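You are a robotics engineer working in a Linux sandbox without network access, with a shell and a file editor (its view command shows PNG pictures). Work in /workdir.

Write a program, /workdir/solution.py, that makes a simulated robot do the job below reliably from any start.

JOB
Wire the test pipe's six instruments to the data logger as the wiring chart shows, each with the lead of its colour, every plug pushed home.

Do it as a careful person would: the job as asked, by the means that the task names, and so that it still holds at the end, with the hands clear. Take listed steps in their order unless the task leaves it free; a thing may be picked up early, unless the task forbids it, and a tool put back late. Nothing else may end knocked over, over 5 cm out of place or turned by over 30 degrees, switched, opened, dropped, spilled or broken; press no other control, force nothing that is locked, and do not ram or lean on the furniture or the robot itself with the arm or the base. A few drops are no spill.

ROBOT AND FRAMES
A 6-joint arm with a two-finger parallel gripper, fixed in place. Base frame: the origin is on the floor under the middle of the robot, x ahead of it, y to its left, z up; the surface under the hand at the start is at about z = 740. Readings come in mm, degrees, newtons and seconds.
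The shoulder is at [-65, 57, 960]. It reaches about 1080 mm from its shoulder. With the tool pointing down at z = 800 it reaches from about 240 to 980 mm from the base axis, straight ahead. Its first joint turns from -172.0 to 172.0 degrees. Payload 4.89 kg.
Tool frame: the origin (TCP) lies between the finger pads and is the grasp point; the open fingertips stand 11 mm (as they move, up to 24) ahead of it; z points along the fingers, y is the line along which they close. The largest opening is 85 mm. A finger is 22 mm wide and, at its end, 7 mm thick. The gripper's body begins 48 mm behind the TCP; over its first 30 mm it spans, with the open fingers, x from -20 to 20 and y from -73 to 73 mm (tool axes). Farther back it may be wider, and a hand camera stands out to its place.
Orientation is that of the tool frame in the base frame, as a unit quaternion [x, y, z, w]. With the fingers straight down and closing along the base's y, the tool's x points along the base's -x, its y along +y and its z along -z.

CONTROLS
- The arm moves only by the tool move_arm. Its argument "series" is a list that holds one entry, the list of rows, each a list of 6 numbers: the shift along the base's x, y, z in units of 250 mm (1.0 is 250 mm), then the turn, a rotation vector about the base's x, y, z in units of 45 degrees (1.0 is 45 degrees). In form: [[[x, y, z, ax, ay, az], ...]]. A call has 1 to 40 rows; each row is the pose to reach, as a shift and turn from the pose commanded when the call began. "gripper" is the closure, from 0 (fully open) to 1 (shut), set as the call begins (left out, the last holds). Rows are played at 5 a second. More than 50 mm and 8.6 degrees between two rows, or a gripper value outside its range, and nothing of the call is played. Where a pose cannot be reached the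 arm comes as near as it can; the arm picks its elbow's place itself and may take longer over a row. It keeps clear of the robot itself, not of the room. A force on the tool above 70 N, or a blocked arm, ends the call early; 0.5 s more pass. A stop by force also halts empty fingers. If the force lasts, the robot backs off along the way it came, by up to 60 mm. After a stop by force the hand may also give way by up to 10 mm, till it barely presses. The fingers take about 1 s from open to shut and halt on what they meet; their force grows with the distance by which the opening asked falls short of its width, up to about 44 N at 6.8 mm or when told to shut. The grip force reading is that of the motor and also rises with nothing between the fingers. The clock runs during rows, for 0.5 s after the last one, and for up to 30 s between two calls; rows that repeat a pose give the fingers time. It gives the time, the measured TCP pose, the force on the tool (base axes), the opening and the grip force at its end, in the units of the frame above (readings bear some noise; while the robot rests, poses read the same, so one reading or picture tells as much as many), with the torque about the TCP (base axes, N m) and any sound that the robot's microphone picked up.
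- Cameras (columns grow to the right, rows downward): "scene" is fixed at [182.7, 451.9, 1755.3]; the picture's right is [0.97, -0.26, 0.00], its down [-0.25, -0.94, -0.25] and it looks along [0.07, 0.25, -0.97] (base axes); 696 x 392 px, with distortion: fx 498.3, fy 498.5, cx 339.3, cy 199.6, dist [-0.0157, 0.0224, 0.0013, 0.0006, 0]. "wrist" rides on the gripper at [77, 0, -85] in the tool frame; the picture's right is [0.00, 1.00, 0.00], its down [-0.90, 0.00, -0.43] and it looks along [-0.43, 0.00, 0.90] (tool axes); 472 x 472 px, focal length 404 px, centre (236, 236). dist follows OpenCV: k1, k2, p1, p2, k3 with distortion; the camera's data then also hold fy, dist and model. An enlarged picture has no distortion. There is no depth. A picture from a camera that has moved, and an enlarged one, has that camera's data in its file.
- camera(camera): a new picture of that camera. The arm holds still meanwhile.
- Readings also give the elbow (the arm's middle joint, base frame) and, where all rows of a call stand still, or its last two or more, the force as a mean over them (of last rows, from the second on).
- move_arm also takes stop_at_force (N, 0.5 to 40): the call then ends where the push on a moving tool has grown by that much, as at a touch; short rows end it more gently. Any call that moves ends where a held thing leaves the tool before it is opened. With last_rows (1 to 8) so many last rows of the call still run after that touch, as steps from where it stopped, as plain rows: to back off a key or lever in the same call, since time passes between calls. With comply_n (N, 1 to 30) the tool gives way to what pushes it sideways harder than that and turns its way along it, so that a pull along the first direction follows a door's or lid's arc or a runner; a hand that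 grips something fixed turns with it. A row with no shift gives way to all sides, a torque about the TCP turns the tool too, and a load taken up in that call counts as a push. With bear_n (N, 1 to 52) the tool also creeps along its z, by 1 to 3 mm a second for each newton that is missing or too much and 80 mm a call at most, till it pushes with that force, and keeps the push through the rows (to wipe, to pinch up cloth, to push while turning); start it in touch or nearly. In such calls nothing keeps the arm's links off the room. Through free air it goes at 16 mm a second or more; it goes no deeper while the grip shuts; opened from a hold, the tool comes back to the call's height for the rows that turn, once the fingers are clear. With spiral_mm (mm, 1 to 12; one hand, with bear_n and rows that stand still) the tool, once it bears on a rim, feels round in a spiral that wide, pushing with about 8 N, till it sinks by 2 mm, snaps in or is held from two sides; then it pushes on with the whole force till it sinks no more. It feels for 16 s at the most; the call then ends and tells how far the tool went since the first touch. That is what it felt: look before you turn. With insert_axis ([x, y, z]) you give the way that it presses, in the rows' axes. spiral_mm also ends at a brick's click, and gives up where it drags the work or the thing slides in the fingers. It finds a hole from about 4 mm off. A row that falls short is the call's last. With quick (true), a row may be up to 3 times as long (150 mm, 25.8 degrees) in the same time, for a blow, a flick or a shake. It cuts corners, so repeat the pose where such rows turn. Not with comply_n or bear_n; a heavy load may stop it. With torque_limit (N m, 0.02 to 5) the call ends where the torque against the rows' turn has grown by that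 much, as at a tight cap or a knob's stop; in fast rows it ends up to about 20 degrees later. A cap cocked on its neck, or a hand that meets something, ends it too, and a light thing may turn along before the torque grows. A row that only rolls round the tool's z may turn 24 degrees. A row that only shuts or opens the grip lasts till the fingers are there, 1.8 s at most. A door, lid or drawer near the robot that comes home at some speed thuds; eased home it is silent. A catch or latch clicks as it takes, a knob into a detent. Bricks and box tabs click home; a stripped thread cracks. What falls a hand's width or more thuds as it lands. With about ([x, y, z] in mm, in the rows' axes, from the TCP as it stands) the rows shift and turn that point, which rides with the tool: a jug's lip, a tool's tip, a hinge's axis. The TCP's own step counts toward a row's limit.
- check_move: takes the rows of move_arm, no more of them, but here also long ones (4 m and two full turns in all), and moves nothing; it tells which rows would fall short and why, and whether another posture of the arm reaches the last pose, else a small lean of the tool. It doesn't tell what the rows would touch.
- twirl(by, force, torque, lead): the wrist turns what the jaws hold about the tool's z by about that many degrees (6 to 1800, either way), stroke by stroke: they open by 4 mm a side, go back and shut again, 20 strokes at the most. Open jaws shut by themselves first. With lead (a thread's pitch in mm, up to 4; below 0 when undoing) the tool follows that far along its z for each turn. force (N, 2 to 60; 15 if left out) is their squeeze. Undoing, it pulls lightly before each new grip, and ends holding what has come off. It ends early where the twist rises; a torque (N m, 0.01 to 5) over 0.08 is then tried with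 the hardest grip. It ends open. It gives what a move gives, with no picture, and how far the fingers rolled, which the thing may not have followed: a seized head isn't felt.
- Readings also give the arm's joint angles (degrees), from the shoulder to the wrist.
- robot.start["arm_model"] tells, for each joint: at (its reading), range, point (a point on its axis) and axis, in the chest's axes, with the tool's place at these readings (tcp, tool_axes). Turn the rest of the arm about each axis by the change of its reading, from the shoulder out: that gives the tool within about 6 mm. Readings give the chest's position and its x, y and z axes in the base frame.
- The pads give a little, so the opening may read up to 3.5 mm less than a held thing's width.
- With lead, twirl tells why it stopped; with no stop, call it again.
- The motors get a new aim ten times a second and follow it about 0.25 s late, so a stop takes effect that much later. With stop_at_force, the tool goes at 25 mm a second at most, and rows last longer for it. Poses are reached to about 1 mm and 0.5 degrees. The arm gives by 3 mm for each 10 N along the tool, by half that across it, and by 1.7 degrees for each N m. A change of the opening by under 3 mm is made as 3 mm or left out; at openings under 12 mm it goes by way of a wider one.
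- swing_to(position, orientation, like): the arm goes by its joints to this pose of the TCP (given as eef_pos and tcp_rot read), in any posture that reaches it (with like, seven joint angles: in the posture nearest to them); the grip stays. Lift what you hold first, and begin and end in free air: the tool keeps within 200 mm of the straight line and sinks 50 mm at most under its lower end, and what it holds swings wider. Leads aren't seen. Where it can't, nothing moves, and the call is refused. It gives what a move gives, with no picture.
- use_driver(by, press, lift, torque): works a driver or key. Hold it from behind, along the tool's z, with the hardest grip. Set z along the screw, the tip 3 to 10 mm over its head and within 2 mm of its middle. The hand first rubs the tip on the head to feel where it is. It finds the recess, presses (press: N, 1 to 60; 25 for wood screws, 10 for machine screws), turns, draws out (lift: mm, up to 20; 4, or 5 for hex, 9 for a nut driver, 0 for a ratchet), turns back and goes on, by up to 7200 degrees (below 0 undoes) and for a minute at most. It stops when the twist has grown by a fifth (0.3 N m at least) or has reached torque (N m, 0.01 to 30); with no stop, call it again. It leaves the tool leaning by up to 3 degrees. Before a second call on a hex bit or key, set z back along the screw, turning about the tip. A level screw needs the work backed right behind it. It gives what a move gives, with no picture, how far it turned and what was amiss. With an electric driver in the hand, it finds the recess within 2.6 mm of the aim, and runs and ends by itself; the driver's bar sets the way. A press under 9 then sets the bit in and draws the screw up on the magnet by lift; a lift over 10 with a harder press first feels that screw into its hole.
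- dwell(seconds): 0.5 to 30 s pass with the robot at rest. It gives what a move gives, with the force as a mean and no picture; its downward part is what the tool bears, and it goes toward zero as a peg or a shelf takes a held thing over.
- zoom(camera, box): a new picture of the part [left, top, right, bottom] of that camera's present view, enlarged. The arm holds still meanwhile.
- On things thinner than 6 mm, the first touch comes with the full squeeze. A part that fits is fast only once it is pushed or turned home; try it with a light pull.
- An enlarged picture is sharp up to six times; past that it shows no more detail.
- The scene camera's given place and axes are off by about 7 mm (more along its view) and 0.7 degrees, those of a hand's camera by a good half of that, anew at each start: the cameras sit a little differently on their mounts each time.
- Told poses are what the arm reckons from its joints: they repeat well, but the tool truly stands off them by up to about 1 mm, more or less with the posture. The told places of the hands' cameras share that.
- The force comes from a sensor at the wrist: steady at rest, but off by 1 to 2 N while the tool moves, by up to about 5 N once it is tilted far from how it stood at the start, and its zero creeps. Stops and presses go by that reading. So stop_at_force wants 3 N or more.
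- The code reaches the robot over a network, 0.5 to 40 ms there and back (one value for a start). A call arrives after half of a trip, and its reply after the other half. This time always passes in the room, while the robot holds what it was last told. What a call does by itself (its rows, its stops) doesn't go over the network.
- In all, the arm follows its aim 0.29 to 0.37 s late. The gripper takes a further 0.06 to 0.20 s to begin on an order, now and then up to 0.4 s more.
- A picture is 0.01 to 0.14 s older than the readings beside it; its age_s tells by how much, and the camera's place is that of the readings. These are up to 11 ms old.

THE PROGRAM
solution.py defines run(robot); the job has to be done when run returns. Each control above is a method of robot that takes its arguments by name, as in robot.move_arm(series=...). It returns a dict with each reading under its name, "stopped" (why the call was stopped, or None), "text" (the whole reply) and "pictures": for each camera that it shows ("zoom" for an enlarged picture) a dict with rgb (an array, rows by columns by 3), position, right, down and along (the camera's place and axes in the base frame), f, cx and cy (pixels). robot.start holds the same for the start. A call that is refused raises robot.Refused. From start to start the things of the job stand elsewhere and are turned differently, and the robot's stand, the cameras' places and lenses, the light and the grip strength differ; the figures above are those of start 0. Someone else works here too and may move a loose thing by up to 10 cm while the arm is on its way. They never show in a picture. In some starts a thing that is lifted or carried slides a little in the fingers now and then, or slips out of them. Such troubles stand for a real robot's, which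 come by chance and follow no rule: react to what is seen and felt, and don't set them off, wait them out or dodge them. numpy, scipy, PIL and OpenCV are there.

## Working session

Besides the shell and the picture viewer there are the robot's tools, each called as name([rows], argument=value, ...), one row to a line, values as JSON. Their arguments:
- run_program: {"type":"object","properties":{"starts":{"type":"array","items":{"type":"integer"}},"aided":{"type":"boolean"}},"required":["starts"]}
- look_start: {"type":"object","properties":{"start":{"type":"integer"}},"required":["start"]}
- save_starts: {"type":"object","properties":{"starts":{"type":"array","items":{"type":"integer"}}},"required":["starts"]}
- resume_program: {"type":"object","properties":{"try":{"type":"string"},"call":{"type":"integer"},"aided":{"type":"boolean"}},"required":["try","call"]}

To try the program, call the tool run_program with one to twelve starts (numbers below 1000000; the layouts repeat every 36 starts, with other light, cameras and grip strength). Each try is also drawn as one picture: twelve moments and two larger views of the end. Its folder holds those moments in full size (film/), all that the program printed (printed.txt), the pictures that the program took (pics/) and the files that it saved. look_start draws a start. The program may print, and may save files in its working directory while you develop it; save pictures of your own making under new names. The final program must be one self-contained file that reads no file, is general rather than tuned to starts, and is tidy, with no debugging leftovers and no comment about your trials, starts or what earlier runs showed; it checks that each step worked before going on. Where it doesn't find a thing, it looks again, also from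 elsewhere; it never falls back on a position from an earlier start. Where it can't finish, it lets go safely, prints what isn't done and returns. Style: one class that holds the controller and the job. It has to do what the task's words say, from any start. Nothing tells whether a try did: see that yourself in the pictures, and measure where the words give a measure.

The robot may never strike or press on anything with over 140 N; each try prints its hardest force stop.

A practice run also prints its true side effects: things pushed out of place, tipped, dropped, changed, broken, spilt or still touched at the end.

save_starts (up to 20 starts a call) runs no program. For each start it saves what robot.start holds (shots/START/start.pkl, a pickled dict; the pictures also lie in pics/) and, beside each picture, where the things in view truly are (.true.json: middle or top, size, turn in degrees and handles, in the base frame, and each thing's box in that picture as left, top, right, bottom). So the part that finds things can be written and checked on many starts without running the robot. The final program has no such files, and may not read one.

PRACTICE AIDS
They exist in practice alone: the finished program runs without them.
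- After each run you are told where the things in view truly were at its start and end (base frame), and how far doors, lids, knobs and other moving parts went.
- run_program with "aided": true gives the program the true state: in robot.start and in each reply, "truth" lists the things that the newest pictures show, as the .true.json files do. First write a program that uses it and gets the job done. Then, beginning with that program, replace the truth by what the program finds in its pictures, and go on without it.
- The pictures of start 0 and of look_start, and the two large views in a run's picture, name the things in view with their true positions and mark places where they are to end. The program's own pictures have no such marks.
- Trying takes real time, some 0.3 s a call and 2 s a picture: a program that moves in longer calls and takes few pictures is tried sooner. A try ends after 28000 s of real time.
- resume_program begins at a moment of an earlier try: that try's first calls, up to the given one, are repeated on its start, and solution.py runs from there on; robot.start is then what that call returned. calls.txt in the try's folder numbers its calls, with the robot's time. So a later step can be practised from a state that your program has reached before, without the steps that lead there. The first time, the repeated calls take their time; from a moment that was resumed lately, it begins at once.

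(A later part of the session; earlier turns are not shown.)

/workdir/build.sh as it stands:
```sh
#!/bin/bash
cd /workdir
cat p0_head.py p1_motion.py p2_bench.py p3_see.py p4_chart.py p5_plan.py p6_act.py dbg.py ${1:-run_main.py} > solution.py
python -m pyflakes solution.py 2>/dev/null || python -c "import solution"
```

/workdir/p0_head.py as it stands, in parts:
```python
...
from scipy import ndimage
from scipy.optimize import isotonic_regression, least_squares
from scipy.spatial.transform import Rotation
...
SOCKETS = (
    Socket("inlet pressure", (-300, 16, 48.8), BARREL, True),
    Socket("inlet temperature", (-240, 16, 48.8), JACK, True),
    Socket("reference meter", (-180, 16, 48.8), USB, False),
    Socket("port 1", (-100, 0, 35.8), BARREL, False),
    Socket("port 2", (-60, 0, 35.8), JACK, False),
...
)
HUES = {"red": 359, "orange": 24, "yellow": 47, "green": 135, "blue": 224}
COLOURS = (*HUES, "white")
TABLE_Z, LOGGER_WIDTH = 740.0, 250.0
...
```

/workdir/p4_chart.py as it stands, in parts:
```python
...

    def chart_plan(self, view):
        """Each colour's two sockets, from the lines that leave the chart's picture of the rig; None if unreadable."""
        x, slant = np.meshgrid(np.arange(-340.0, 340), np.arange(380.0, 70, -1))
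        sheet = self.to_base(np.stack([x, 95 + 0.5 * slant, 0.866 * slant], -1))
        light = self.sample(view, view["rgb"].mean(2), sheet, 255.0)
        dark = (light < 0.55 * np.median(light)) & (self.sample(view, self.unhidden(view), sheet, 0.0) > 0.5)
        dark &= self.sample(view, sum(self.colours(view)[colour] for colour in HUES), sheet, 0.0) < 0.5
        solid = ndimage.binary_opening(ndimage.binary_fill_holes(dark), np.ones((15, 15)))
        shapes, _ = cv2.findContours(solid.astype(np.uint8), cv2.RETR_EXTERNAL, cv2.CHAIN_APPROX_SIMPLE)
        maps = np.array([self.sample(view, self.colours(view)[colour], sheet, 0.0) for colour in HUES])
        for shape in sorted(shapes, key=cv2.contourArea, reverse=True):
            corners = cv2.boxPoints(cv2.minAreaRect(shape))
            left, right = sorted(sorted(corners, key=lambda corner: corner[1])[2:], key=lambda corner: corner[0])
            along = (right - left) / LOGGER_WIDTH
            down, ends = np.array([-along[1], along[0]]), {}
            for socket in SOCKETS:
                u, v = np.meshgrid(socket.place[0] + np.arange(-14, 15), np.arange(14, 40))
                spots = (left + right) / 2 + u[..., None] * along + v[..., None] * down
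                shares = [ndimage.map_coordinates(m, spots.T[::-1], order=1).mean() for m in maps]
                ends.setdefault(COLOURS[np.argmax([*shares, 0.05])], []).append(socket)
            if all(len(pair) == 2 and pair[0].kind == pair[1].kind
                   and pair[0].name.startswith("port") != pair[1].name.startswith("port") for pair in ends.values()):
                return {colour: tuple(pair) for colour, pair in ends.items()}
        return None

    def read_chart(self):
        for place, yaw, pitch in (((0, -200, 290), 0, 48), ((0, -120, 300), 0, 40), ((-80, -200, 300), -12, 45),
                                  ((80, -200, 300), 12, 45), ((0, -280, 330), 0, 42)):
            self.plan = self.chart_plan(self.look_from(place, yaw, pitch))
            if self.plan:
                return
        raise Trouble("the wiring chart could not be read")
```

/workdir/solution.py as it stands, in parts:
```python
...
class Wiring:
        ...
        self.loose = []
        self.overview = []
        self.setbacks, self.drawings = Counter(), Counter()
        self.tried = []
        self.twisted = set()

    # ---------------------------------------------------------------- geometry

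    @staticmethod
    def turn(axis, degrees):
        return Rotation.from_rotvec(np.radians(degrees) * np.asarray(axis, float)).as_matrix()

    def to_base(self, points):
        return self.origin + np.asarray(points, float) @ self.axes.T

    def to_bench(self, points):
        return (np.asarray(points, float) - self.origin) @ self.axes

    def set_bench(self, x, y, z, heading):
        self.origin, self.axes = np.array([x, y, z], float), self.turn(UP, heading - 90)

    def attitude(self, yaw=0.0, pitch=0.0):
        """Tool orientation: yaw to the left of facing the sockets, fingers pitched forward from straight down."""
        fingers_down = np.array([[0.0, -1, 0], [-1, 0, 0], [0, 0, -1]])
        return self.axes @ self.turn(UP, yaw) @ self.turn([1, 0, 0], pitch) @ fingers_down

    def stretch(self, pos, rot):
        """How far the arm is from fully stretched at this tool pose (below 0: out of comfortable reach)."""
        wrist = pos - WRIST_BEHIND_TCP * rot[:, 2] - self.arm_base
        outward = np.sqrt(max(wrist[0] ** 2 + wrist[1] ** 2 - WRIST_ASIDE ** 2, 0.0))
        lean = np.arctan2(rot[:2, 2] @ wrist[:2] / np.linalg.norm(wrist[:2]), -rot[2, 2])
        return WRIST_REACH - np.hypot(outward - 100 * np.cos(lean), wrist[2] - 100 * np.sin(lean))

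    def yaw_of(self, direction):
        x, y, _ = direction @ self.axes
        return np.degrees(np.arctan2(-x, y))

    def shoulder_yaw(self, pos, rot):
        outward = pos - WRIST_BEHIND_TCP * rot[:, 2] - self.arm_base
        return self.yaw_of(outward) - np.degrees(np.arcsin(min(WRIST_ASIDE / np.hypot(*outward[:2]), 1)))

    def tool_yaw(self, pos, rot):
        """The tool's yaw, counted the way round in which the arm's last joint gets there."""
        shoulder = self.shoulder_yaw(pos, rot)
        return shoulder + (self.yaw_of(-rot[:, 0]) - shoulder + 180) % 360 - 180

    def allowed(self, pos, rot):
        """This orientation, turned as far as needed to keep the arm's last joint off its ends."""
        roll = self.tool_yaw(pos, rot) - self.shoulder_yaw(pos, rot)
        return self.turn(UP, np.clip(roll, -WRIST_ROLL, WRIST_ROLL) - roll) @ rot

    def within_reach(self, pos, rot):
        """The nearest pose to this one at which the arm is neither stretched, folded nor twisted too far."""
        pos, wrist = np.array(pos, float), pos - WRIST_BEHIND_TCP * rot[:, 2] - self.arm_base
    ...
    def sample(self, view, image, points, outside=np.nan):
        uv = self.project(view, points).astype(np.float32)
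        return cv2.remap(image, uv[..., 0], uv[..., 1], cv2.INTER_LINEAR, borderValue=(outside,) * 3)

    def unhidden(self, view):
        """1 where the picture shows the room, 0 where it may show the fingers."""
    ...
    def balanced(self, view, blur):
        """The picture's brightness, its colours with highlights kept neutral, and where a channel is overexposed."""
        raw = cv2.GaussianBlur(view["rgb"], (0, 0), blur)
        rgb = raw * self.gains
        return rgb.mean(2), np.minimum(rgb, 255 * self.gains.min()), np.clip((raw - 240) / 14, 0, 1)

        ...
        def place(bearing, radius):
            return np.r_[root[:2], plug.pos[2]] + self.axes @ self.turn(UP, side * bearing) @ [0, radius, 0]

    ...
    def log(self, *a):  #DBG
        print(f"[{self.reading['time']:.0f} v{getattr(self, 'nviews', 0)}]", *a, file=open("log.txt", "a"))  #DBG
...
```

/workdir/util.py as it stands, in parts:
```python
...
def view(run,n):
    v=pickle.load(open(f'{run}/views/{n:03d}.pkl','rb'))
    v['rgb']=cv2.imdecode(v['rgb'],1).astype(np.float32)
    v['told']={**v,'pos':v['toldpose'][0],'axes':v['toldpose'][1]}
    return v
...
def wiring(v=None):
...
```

View /workdir/tmp/a.png

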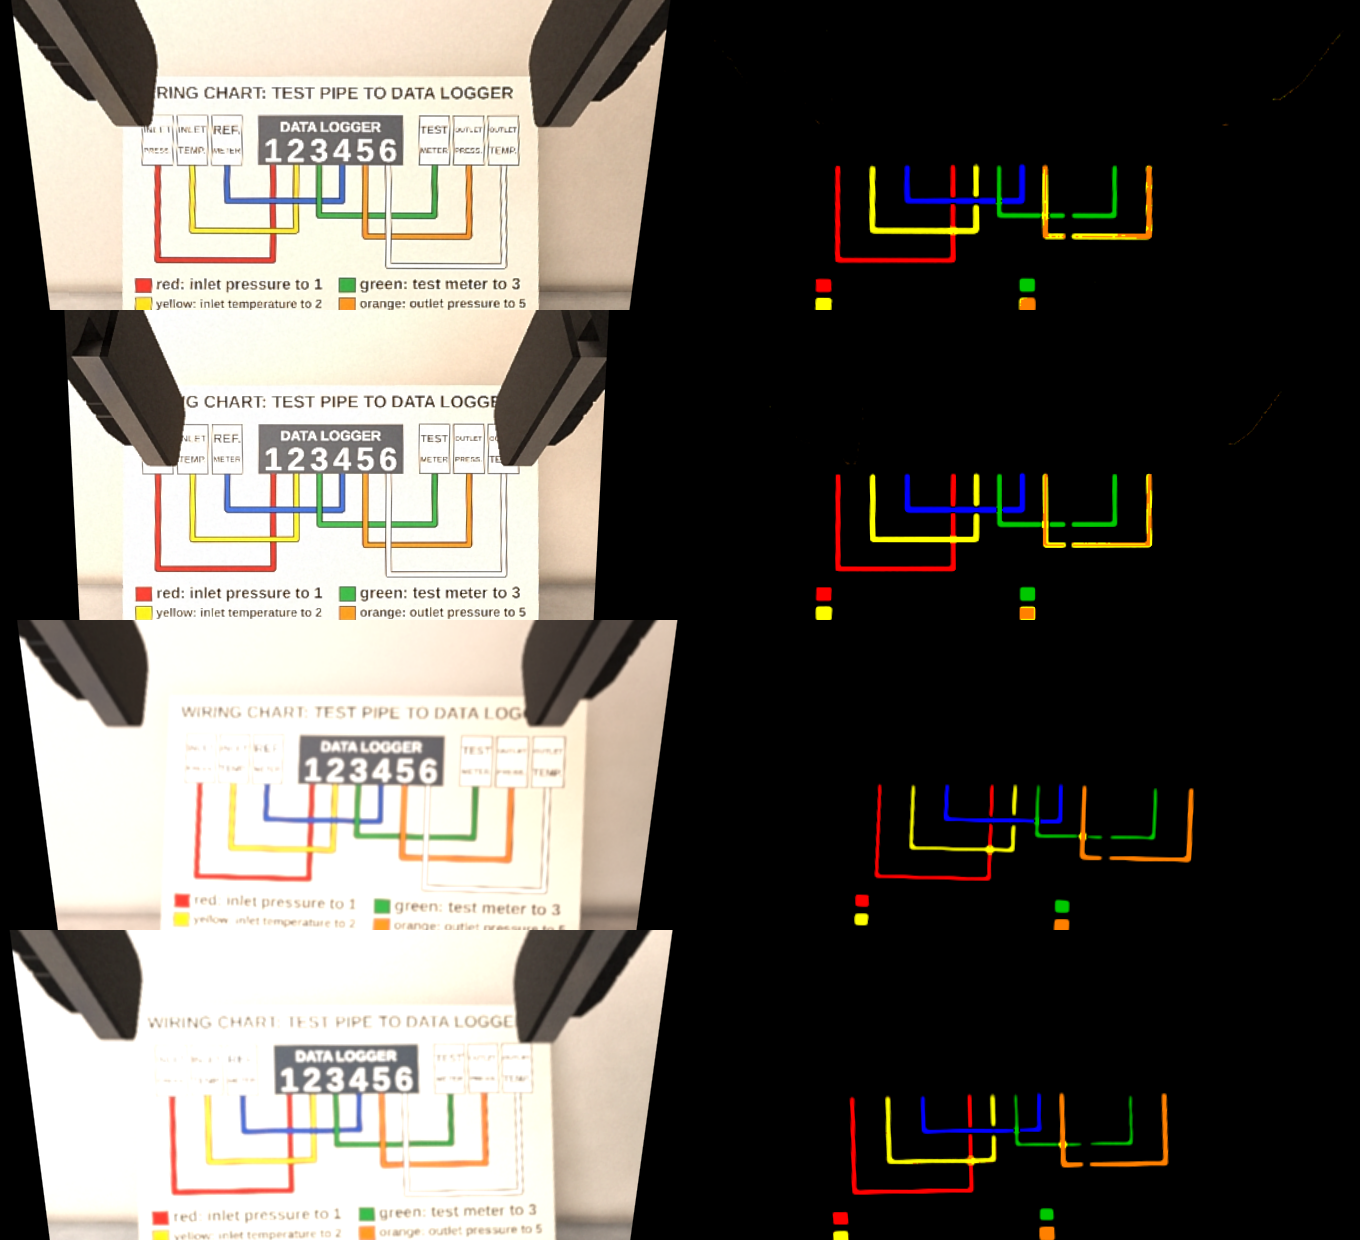

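```bash
cd /workdir && cp p4_chart.py old/p4_chart_v1.py && python - <<'E'
s=open('p4_chart.py').read()
old=s[s.index("    def chart_plan(self"):s.index("    def read_chart(self")]
new='''    @staticmethod
    def line_misses(patch):
        """How unlike each lead's colour the line in a patch of the chart is (over 1: not that colour)."""
        pixels = patch.reshape(-1, 3)
        tint = pixels[np.ptp(pixels, axis=1).argsort()[-len(pixels) // 10:]].mean(0)
        hue, strength = cv2.cvtColor(tint[None, None], cv2.COLOR_RGB2HSV)[0, 0, 0], np.ptp(tint)
        return [np.hypot(((hue - middle + 180) % 360 - 180) / 30, 0.15 / max(strength, 0.01))
                for middle in HUES.values()] + [strength / 0.2]

    def chart_plan(self, view):
        """Each colour's two sockets, from the lines that leave the chart's picture of the rig; None if unreadable."""
        x, slant = np.meshgrid(np.arange(-340.0, 340), np.arange(380.0, 70, -1))
        points = self.to_base(np.stack([x, 95 + 0.5 * slant, 0.866 * slant], -1))
        sheet = self.sample(view, self.balanced(view, 0.6)[1], points, 255.0)
        sheet /= np.median(sheet)
        dark = (sheet.max(2) < 0.65) & (self.sample(view, self.unhidden(view), points, 0.0) > 0.5)
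        solid = ndimage.binary_opening(ndimage.binary_closing(dark, np.ones((9, 9))), np.ones((21, 21)))
        shapes, _ = cv2.findContours(solid.astype(np.uint8), cv2.RETR_EXTERNAL, cv2.CHAIN_APPROX_SIMPLE)
        for shape in sorted(shapes, key=cv2.contourArea, reverse=True):
            corners = cv2.boxPoints(cv2.minAreaRect(shape))
            left, right = sorted(sorted(corners, key=lambda corner: corner[1])[2:], key=lambda corner: corner[0])
            along = (right - left) / LOGGER_WIDTH
            down, ends, worst = np.array([-along[1], along[0]]), {colour: [] for colour in COLOURS}, 0.0
            for sockets in (INSTRUMENTS, PORTS):
                misses = []
                for socket in sockets:
                    u, v = np.meshgrid(socket.place[0] + np.arange(-14, 15), np.arange(14, 40))
                    spots = (left + right) / 2 + u[..., None] * along + v[..., None] * down
                    misses.append(self.line_misses(cv2.remap(sheet, spots.astype(np.float32), None, cv2.INTER_LINEAR)))
                for row, column in zip(*linear_sum_assignment(np.square(misses))):
                    ends[COLOURS[column]].append(sockets[row])
                    worst = max(worst, misses[row][column])
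            self.log("chart", round(float(worst), 2))  #DBG
            if worst < 1 and all(instrument.kind == port.kind for instrument, port in ends.values()):
                return {colour: sorted(pair, key=lambda socket: socket.place[0]) for colour, pair in ends.items()}
        return None

'''
s=s.replace(old,new)
open('p4_chart.py','w').write(s)
s=open('p0_head.py').read()
s=s.replace("from scipy.optimize import isotonic_regression, least_squares","from scipy.optimize import isotonic_regression, least_squares, linear_sum_assignment")
s=s.replace('HUES = {"red"','INSTRUMENTS, PORTS = SOCKETS[:3] + SOCKETS[9:], SOCKETS[3:9]\nHUES = {"red"')
open('p0_head.py','w').write(s)
E
./build.sh; cat > t_chart.py <<'E'
import glob,sys
from util import *
import solution as S
for r,n in [(r,9) for r in sorted(glob.glob('runs/020_*')+glob.glob('runs/015_*')+glob.glob('runs/013_*'))]+[('runs/020_start31',k) for k in range(10,14)]:
    v0=view(r,n); v1=view(r,14); g=v1['state'][0] if 'state' in v1 else np.ones(3,np.float32); out=[]
    for k in (0.4,0.7,1,1.1,1.2,1.35,1.5):
        v=dict(v0); v['rgb']=np.clip(v0['rgb']*k,0,255).round()
        w=wiring(v); want={c:list(p) for c,p in w.plan.items()}; w.gains=g; L=[]; w.log=lambda *a:L.append(a[1])
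        p=w.chart_plan(v); out.append(('ok' if p==want else '--' if p is None else 'WRONG')+f'{min(L) if L else 9:.2f}')
    print(r,n,*out)
E
python t_chart.py
```

```text
Traceback (most recent call last):
  File "/workdir/t_chart.py", line 5, in <module>
    v0=view(r,n); v1=view(r,14); g=v1['state'][0] if 'state' in v1 else np.ones(3,np.float32); out=[]
  File "/workdir/util.py", line 42, in view
    v=pickle.load(open(f'{run}/views/{n:03d}.pkl','rb'))
                  ~~~~^^^^^^^^^^^^^^^^^^^^^^^^^^^^^^^^^
FileNotFoundError: [Errno 2] No such file or directory: 'runs/013_start1/views/009.pkl'
```

```bash
cd /workdir && sed -i "s/+glob.glob('runs\/013_\*')//" t_chart.py && python t_chart.py; df -h /workdir | tail -1; du -sh runs
```

```text
runs/015_start1 9 ok0.54 ok0.54 ok0.54 ok0.54 ok0.54 ok0.53 ok0.52
runs/015_start10 9 --3.54 --3.51 --3.52 --3.62 --3.53 --5.24 --8.47
runs/015_start13 9 --5.27 --5.23 --5.32 --5.21 --7.12 --4.97 --15.78
runs/015_start14 9 --5.66 --5.65 --5.66 --8.57 --9.00 --9.00 --9.00
runs/015_start15 9 ok0.51 ok0.50 ok0.46 ok0.43 ok0.41 ok0.54 ok0.66
runs/015_start16 9 ok0.44 ok0.44 ok0.44 ok0.44 ok0.53 ok0.56 ok0.57
runs/015_start17 9 ok0.48 ok0.50 ok0.49 ok0.49 ok0.49 ok0.49 ok0.49
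runs/015_start19 9 ok0.81 ok0.82 ok0.46 ok0.54 ok0.54 --11.80 --5.48
runs/015_start20 9 ok0.52 ok0.52 ok0.52 ok0.52 ok0.52 ok0.50 --15.05
runs/015_start27 9 ok0.45 ok0.45 ok0.45 ok0.45 ok0.45 ok0.46 --15.00
runs/015_start34 9 ok0.52 ok0.51 ok0.51 ok0.52 ok0.51 ok0.47 ok0.49
runs/015_start4 9 ok0.46 ok0.46 ok0.45 ok0.45 ok0.45 ok0.55 --6.89
runs/020_start21 9 --5.47 --5.70 --5.48 --5.54 --10.93 --6.11 --9.00
runs/020_start23 9 ok0.48 ok0.49 ok0.49 ok0.48 ok0.48 ok0.48 ok0.48
runs/020_start24 9 --5.79 --6.02 --5.92 --6.07 --6.06 --15.00 --15.08
runs/020_start25 9 ok0.44 ok0.44 ok0.44 ok0.44 ok0.44 ok0.44 ok0.45
runs/020_start26 9 --4.52 --4.70 --4.65 --4.52 --4.91 --15.07 --15.02
runs/020_start28 9 ok0.41 ok0.41 ok0.41 ok0.41 ok0.41 ok0.41 ok0.47
runs/020_start29 9 ok0.43 ok0.43 ok0.43 ok0.43 ok0.54 ok0.54 ok0.68
runs/020_start30 9 ok0.45 ok0.45 ok0.45 ok0.45 ok0.45 ok0.55 ok0.56
runs/020_start31 9 ok0.77 ok0.78 ok0.54 ok0.61 --5.87 --15.02 --9.00
runs/020_start32 9 ok0.49 ok0.50 ok0.49 ok0.49 ok0.49 ok0.53 ok0.54
runs/020_start33 9 ok0.48 ok0.49 ok0.49 ok0.49 ok0.49 ok0.47 ok0.49
runs/020_start35 9 --5.96 --6.00 --6.02 --6.06 --9.29 --15.64 --6.36
runs/020_start31 10 ok0.92 ok0.93 ok0.58 ok0.71 --5.88 --9.00 --9.00
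runs/020_start31 11 ok0.89 ok0.89 ok0.57 ok0.59 --5.48 --9.00 --9.00
runs/020_start31 12 ok0.90 ok0.91 ok0.57 ok0.60 --12.07 --9.00 --9.00
runs/020_start31 13 ok0.75 ok0.76 ok0.49 ok0.63 --15.07 --6.08 --9.00
/dev/vda        252G  5.9G   76G   8% /
4.3G	runs
```

```bash
cd /workdir && cat > t_chart2.py <<'E'
import sys
from util import *
from scipy import ndimage
import solution as S
ims=[]
for a in sys.argv[1:]:
    r,n,k=a.split(':'); r='runs/'+r
    v=view(r,int(n)); v['rgb']=np.clip(v['rgb']*float(k),0,255).round(); w=wiring(v)
    x, slant = np.meshgrid(np.arange(-340.0, 340), np.arange(380.0, 70, -1))
    pts = w.to_base(np.stack([x, 95 + 0.5 * slant, 0.866 * slant], -1))
    im=w.sample(v,v['rgb'],pts,0.0)[...,::-1].astype(np.uint8)
    sheet=w.sample(v,w.balanced(v,0.6)[1],pts,255.0); sheet/=np.median(sheet)
    dark=(sheet.max(2)<0.65)
    cl=ndimage.binary_closing(dark,np.ones((9,9))); op=ndimage.binary_opening(cl,np.ones((21,21)))
    m=(np.dstack([dark,cl,op])*255).astype(np.uint8)
    ims.append(np.hstack([im,m])[50:260])
cv2.imwrite('tmp/a.png',np.vstack(ims))
E
python t_chart2.py 015_start10:9:1 015_start14:9:1 020_start21:9:1 020_start26:9:1 020_start31:9:1.2
```

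```text
(no output)
```

View /workdir/tmp/a.png

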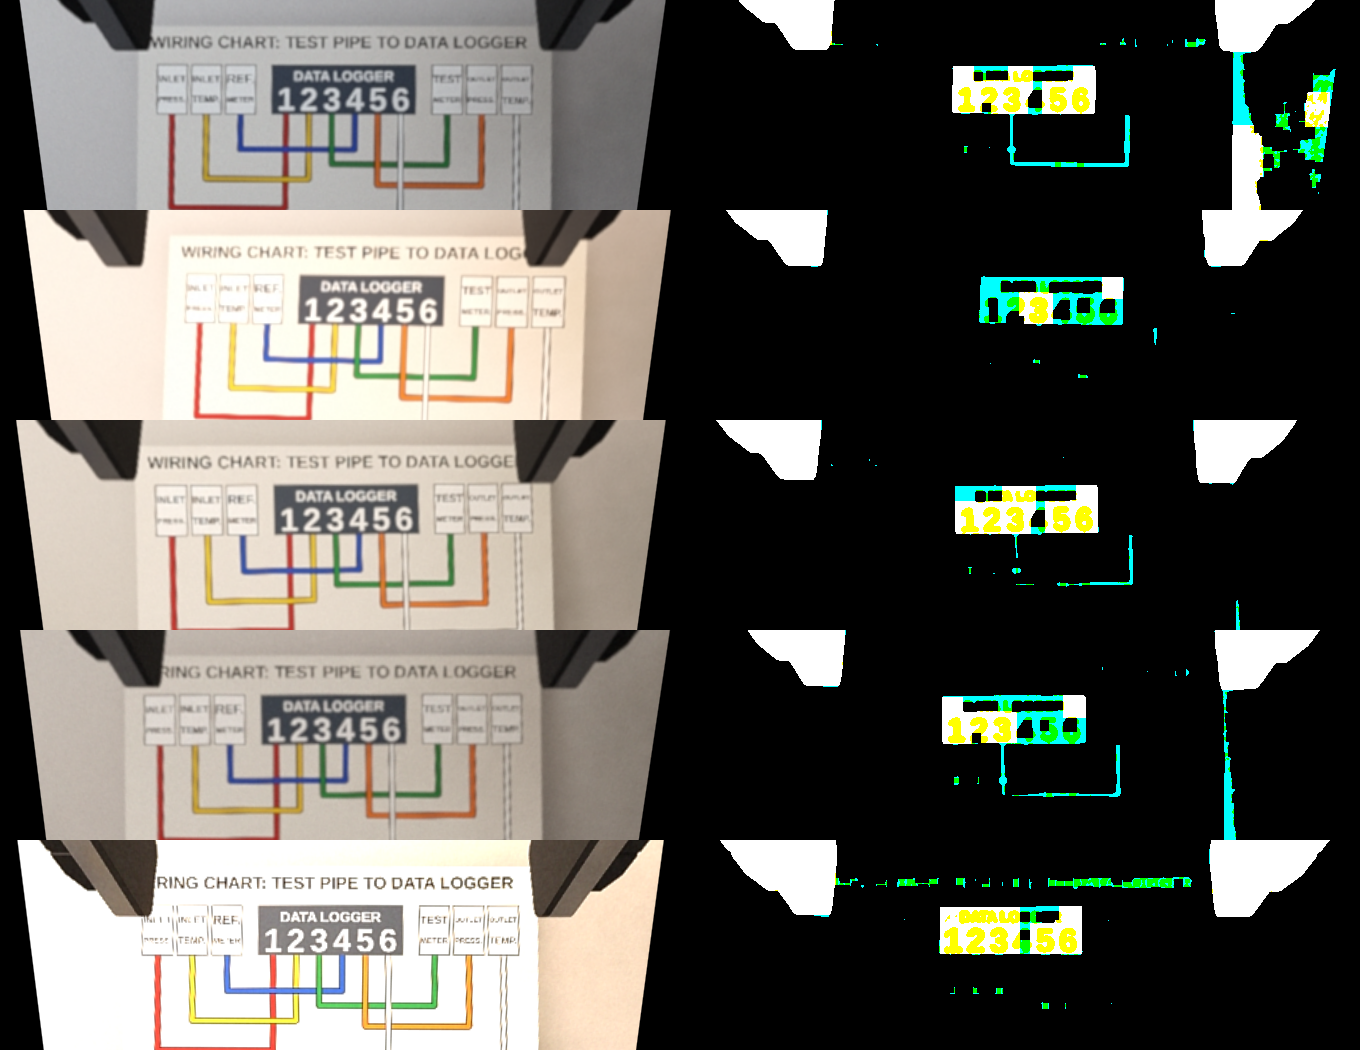

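```bash
cd /workdir && python - <<'E'
s=open('p4_chart.py').read()
old=s[s.index("        dark = (sheet.max(2)"):s.index("        shapes, _ =")]
new='''        dark = (sheet.max(2) < 0.68) & (np.ptp(sheet, axis=2) < 0.18)
        dark &= self.sample(view, self.unhidden(view), points, 0.0) > 0.5
        solid = ndimage.binary_fill_holes(ndimage.binary_closing(dark, np.ones((9, 9))))
        solid = ndimage.binary_opening(solid, np.ones((31, 31)))
'''
s=s.replace(old,new)
open('p4_chart.py','w').write(s)
E
./build.sh; python t_chart.py
```

```text
runs/015_start1 9 ok0.54 ok0.54 ok0.54 ok0.54 ok0.54 ok0.53 ok0.52
runs/015_start10 9 ok0.66 ok0.66 ok0.66 ok0.67 ok0.66 ok0.66 ok0.65
runs/015_start13 9 ok0.54 ok0.54 ok0.54 ok0.53 ok0.54 ok0.52 ok0.51
runs/015_start14 9 ok0.77 ok0.79 ok0.54 --5.81 --9.00 --9.00 --9.00
runs/015_start15 9 ok0.51 ok0.50 ok0.46 ok0.44 ok0.41 ok0.54 ok0.66
runs/015_start16 9 ok0.44 ok0.44 ok0.44 ok0.44 ok0.53 ok0.56 ok0.56
runs/015_start17 9 ok0.48 ok0.50 ok0.49 ok0.49 ok0.49 ok0.49 ok0.49
runs/015_start19 9 ok0.81 ok0.82 ok0.45 ok0.54 ok0.54 ok0.65 --15.00
runs/015_start20 9 ok0.52 ok0.52 ok0.52 ok0.52 ok0.52 ok0.50 ok0.50
runs/015_start27 9 ok0.45 ok0.44 ok0.45 ok0.44 ok0.45 ok0.46 ok0.50
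runs/015_start34 9 ok0.52 ok0.51 ok0.51 ok0.52 ok0.51 ok0.47 ok0.49
runs/015_start4 9 ok0.46 ok0.46 ok0.45 ok0.45 ok0.45 ok0.55 ok0.61
runs/020_start21 9 ok0.67 ok0.67 ok0.67 ok0.67 ok0.66 ok0.61 --15.05
runs/020_start23 9 ok0.48 ok0.49 ok0.49 ok0.48 ok0.48 ok0.48 ok0.48
runs/020_start24 9 ok0.60 ok0.60 ok0.60 ok0.60 ok0.60 ok0.58 ok0.53
runs/020_start25 9 ok0.44 ok0.44 ok0.44 ok0.44 ok0.44 ok0.44 ok0.45
runs/020_start26 9 ok0.70 ok0.70 ok0.70 ok0.70 ok0.70 ok0.70 ok0.65
runs/020_start28 9 ok0.41 ok0.41 ok0.41 ok0.41 ok0.41 ok0.41 ok0.47
runs/020_start29 9 ok0.43 ok0.43 ok0.43 ok0.43 ok0.54 ok0.54 ok0.68
runs/020_start30 9 ok0.44 ok0.45 ok0.44 ok0.45 ok0.44 ok0.55 ok0.56
runs/020_start31 9 ok0.77 ok0.78 ok0.54 ok0.61 ok0.77 --5.43 --9.00
runs/020_start32 9 ok0.49 ok0.50 ok0.49 ok0.49 ok0.49 ok0.53 ok0.54
runs/020_start33 9 ok0.48 ok0.49 ok0.49 ok0.49 ok0.49 ok0.47 ok0.49
runs/020_start35 9 ok0.42 ok0.42 ok0.42 ok0.42 ok0.42 ok0.49 ok0.55
runs/020_start31 10 ok0.93 ok0.93 ok0.58 ok0.71 ok0.90 --9.00 --9.00
runs/020_start31 11 ok0.88 ok0.89 ok0.57 ok0.59 ok0.75 --15.07 --9.00
runs/020_start31 12 ok0.90 ok0.91 ok0.57 ok0.60 ok0.75 --15.64 --9.00
runs/020_start31 13 ok0.74 ok0.75 ok0.49 ok0.64 ok0.64 ok0.77 --9.00
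```

```bash
cd /workdir && python - <<'E'
s=open('p4_chart.py').read()
old=s[s.index("        solid = ndimage.binary_fill_holes"):s.index("        shapes, _ =")]
new='''        solid = ndimage.binary_closing(ndimage.binary_opening(dark, np.ones((4, 4))), np.ones((11, 11)))
'''
s=s.replace(old,new).replace("sheet.max(2) < 0.68","sheet.max(2) < 0.72").replace("reverse=True):\n            corners","reverse=True)[:6]:\n            corners")
open('p4_chart.py','w').write(s)
E
./build.sh; python t_chart.py
```

```text
runs/015_start1 9 ok0.54 ok0.54 ok0.54 ok0.54 ok0.54 ok0.53 ok0.52
runs/015_start10 9 ok0.66 ok0.66 ok0.66 ok0.67 ok0.66 ok0.66 ok0.65
runs/015_start13 9 ok0.54 ok0.53 ok0.54 ok0.53 ok0.53 ok0.52 ok0.51
runs/015_start14 9 ok0.77 ok0.79 ok0.54 ok0.53 --15.02 --5.36 --15.08
runs/015_start15 9 ok0.51 ok0.50 ok0.46 ok0.43 ok0.41 ok0.54 ok0.66
runs/015_start16 9 ok0.44 ok0.44 ok0.44 ok0.44 ok0.53 ok0.56 ok0.56
runs/015_start17 9 ok0.49 ok0.50 ok0.49 ok0.50 ok0.50 ok0.49 ok0.49
runs/015_start19 9 ok0.81 ok0.82 ok0.45 ok0.55 ok0.54 ok0.65 ok0.89
runs/015_start20 9 ok0.52 ok0.52 ok0.52 ok0.52 ok0.52 ok0.50 ok0.50
runs/015_start27 9 ok0.45 ok0.44 ok0.45 ok0.44 ok0.45 ok0.46 ok0.50
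runs/015_start34 9 ok0.52 ok0.51 ok0.52 ok0.52 ok0.51 ok0.47 ok0.49
runs/015_start4 9 ok0.46 ok0.46 ok0.45 ok0.45 ok0.45 ok0.56 ok0.61
runs/020_start21 9 ok0.67 ok0.67 ok0.67 ok0.67 ok0.66 ok0.61 ok0.57
runs/020_start23 9 ok0.48 ok0.48 ok0.48 ok0.48 ok0.48 ok0.48 ok0.48
runs/020_start24 9 ok0.60 ok0.60 ok0.60 ok0.60 ok0.60 ok0.57 ok0.53
runs/020_start25 9 ok0.44 ok0.45 ok0.44 ok0.44 ok0.44 ok0.44 ok0.45
runs/020_start26 9 ok0.70 ok0.70 ok0.70 ok0.70 ok0.70 ok0.70 ok0.65
runs/020_start28 9 ok0.41 ok0.41 ok0.41 ok0.41 ok0.41 ok0.41 ok0.47
runs/020_start29 9 ok0.43 ok0.43 ok0.43 ok0.43 ok0.54 ok0.54 ok0.67
runs/020_start30 9 ok0.44 ok0.45 ok0.45 ok0.45 ok0.44 ok0.54 ok0.56
runs/020_start31 9 ok0.77 ok0.78 ok0.54 ok0.61 ok0.77 --5.87 --6.18
runs/020_start32 9 ok0.49 ok0.50 ok0.50 ok0.50 ok0.49 ok0.53 ok0.54
runs/020_start33 9 ok0.49 ok0.49 ok0.49 ok0.49 ok0.49 ok0.47 ok0.48
runs/020_start35 9 ok0.42 ok0.42 ok0.42 ok0.42 ok0.42 ok0.49 ok0.55
runs/020_start31 10 ok0.93 ok0.93 ok0.58 ok0.71 ok0.90 --15.00 --9.00
runs/020_start31 11 ok0.88 ok0.89 ok0.57 ok0.60 ok0.75 --15.61 --5.76
runs/020_start31 12 ok0.90 ok0.92 ok0.57 ok0.60 ok0.74 --1.00 --15.08
runs/020_start31 13 ok0.74 ok0.75 ok0.49 ok0.63 ok0.63 ok0.78 --5.85
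```

```bash
cd /workdir && sed -i 's#0.15 / max(strength, 0.01)#0.12 / max(strength, 0.01)#' p4_chart.py && ./build.sh && python - <<'E'
import pickle,glob,numpy as np
r=[]
for f in glob.glob('shots/*/start.pkl'):
    s=pickle.load(open(f,'rb')); im=s['pictures']['wrist']['rgb'][:250].reshape(-1,3)
    r.append((np.percentile(im,75,axis=0).max(),int(f.split('/')[1])))
r.sort(); print(len(r)); print([(b,int(a)) for a,b in r[:12]]); print([(b,int(a)) for a,b in r[-16:]])
E
```

```text
96
[(30, 95), (81, 110), (9, 114), (40, 115), (10, 118), (17, 119), (43, 119), (7, 121), (74, 123), (67, 126), (3, 130), (75, 133)]
[(53, 181), (49, 182), (19, 185), (27, 185), (41, 185), (4, 186), (29, 189), (47, 189), (16, 190), (64, 191), (87, 192), (50, 195), (2, 197), (91, 205), (14, 222), (31, 232)]
```

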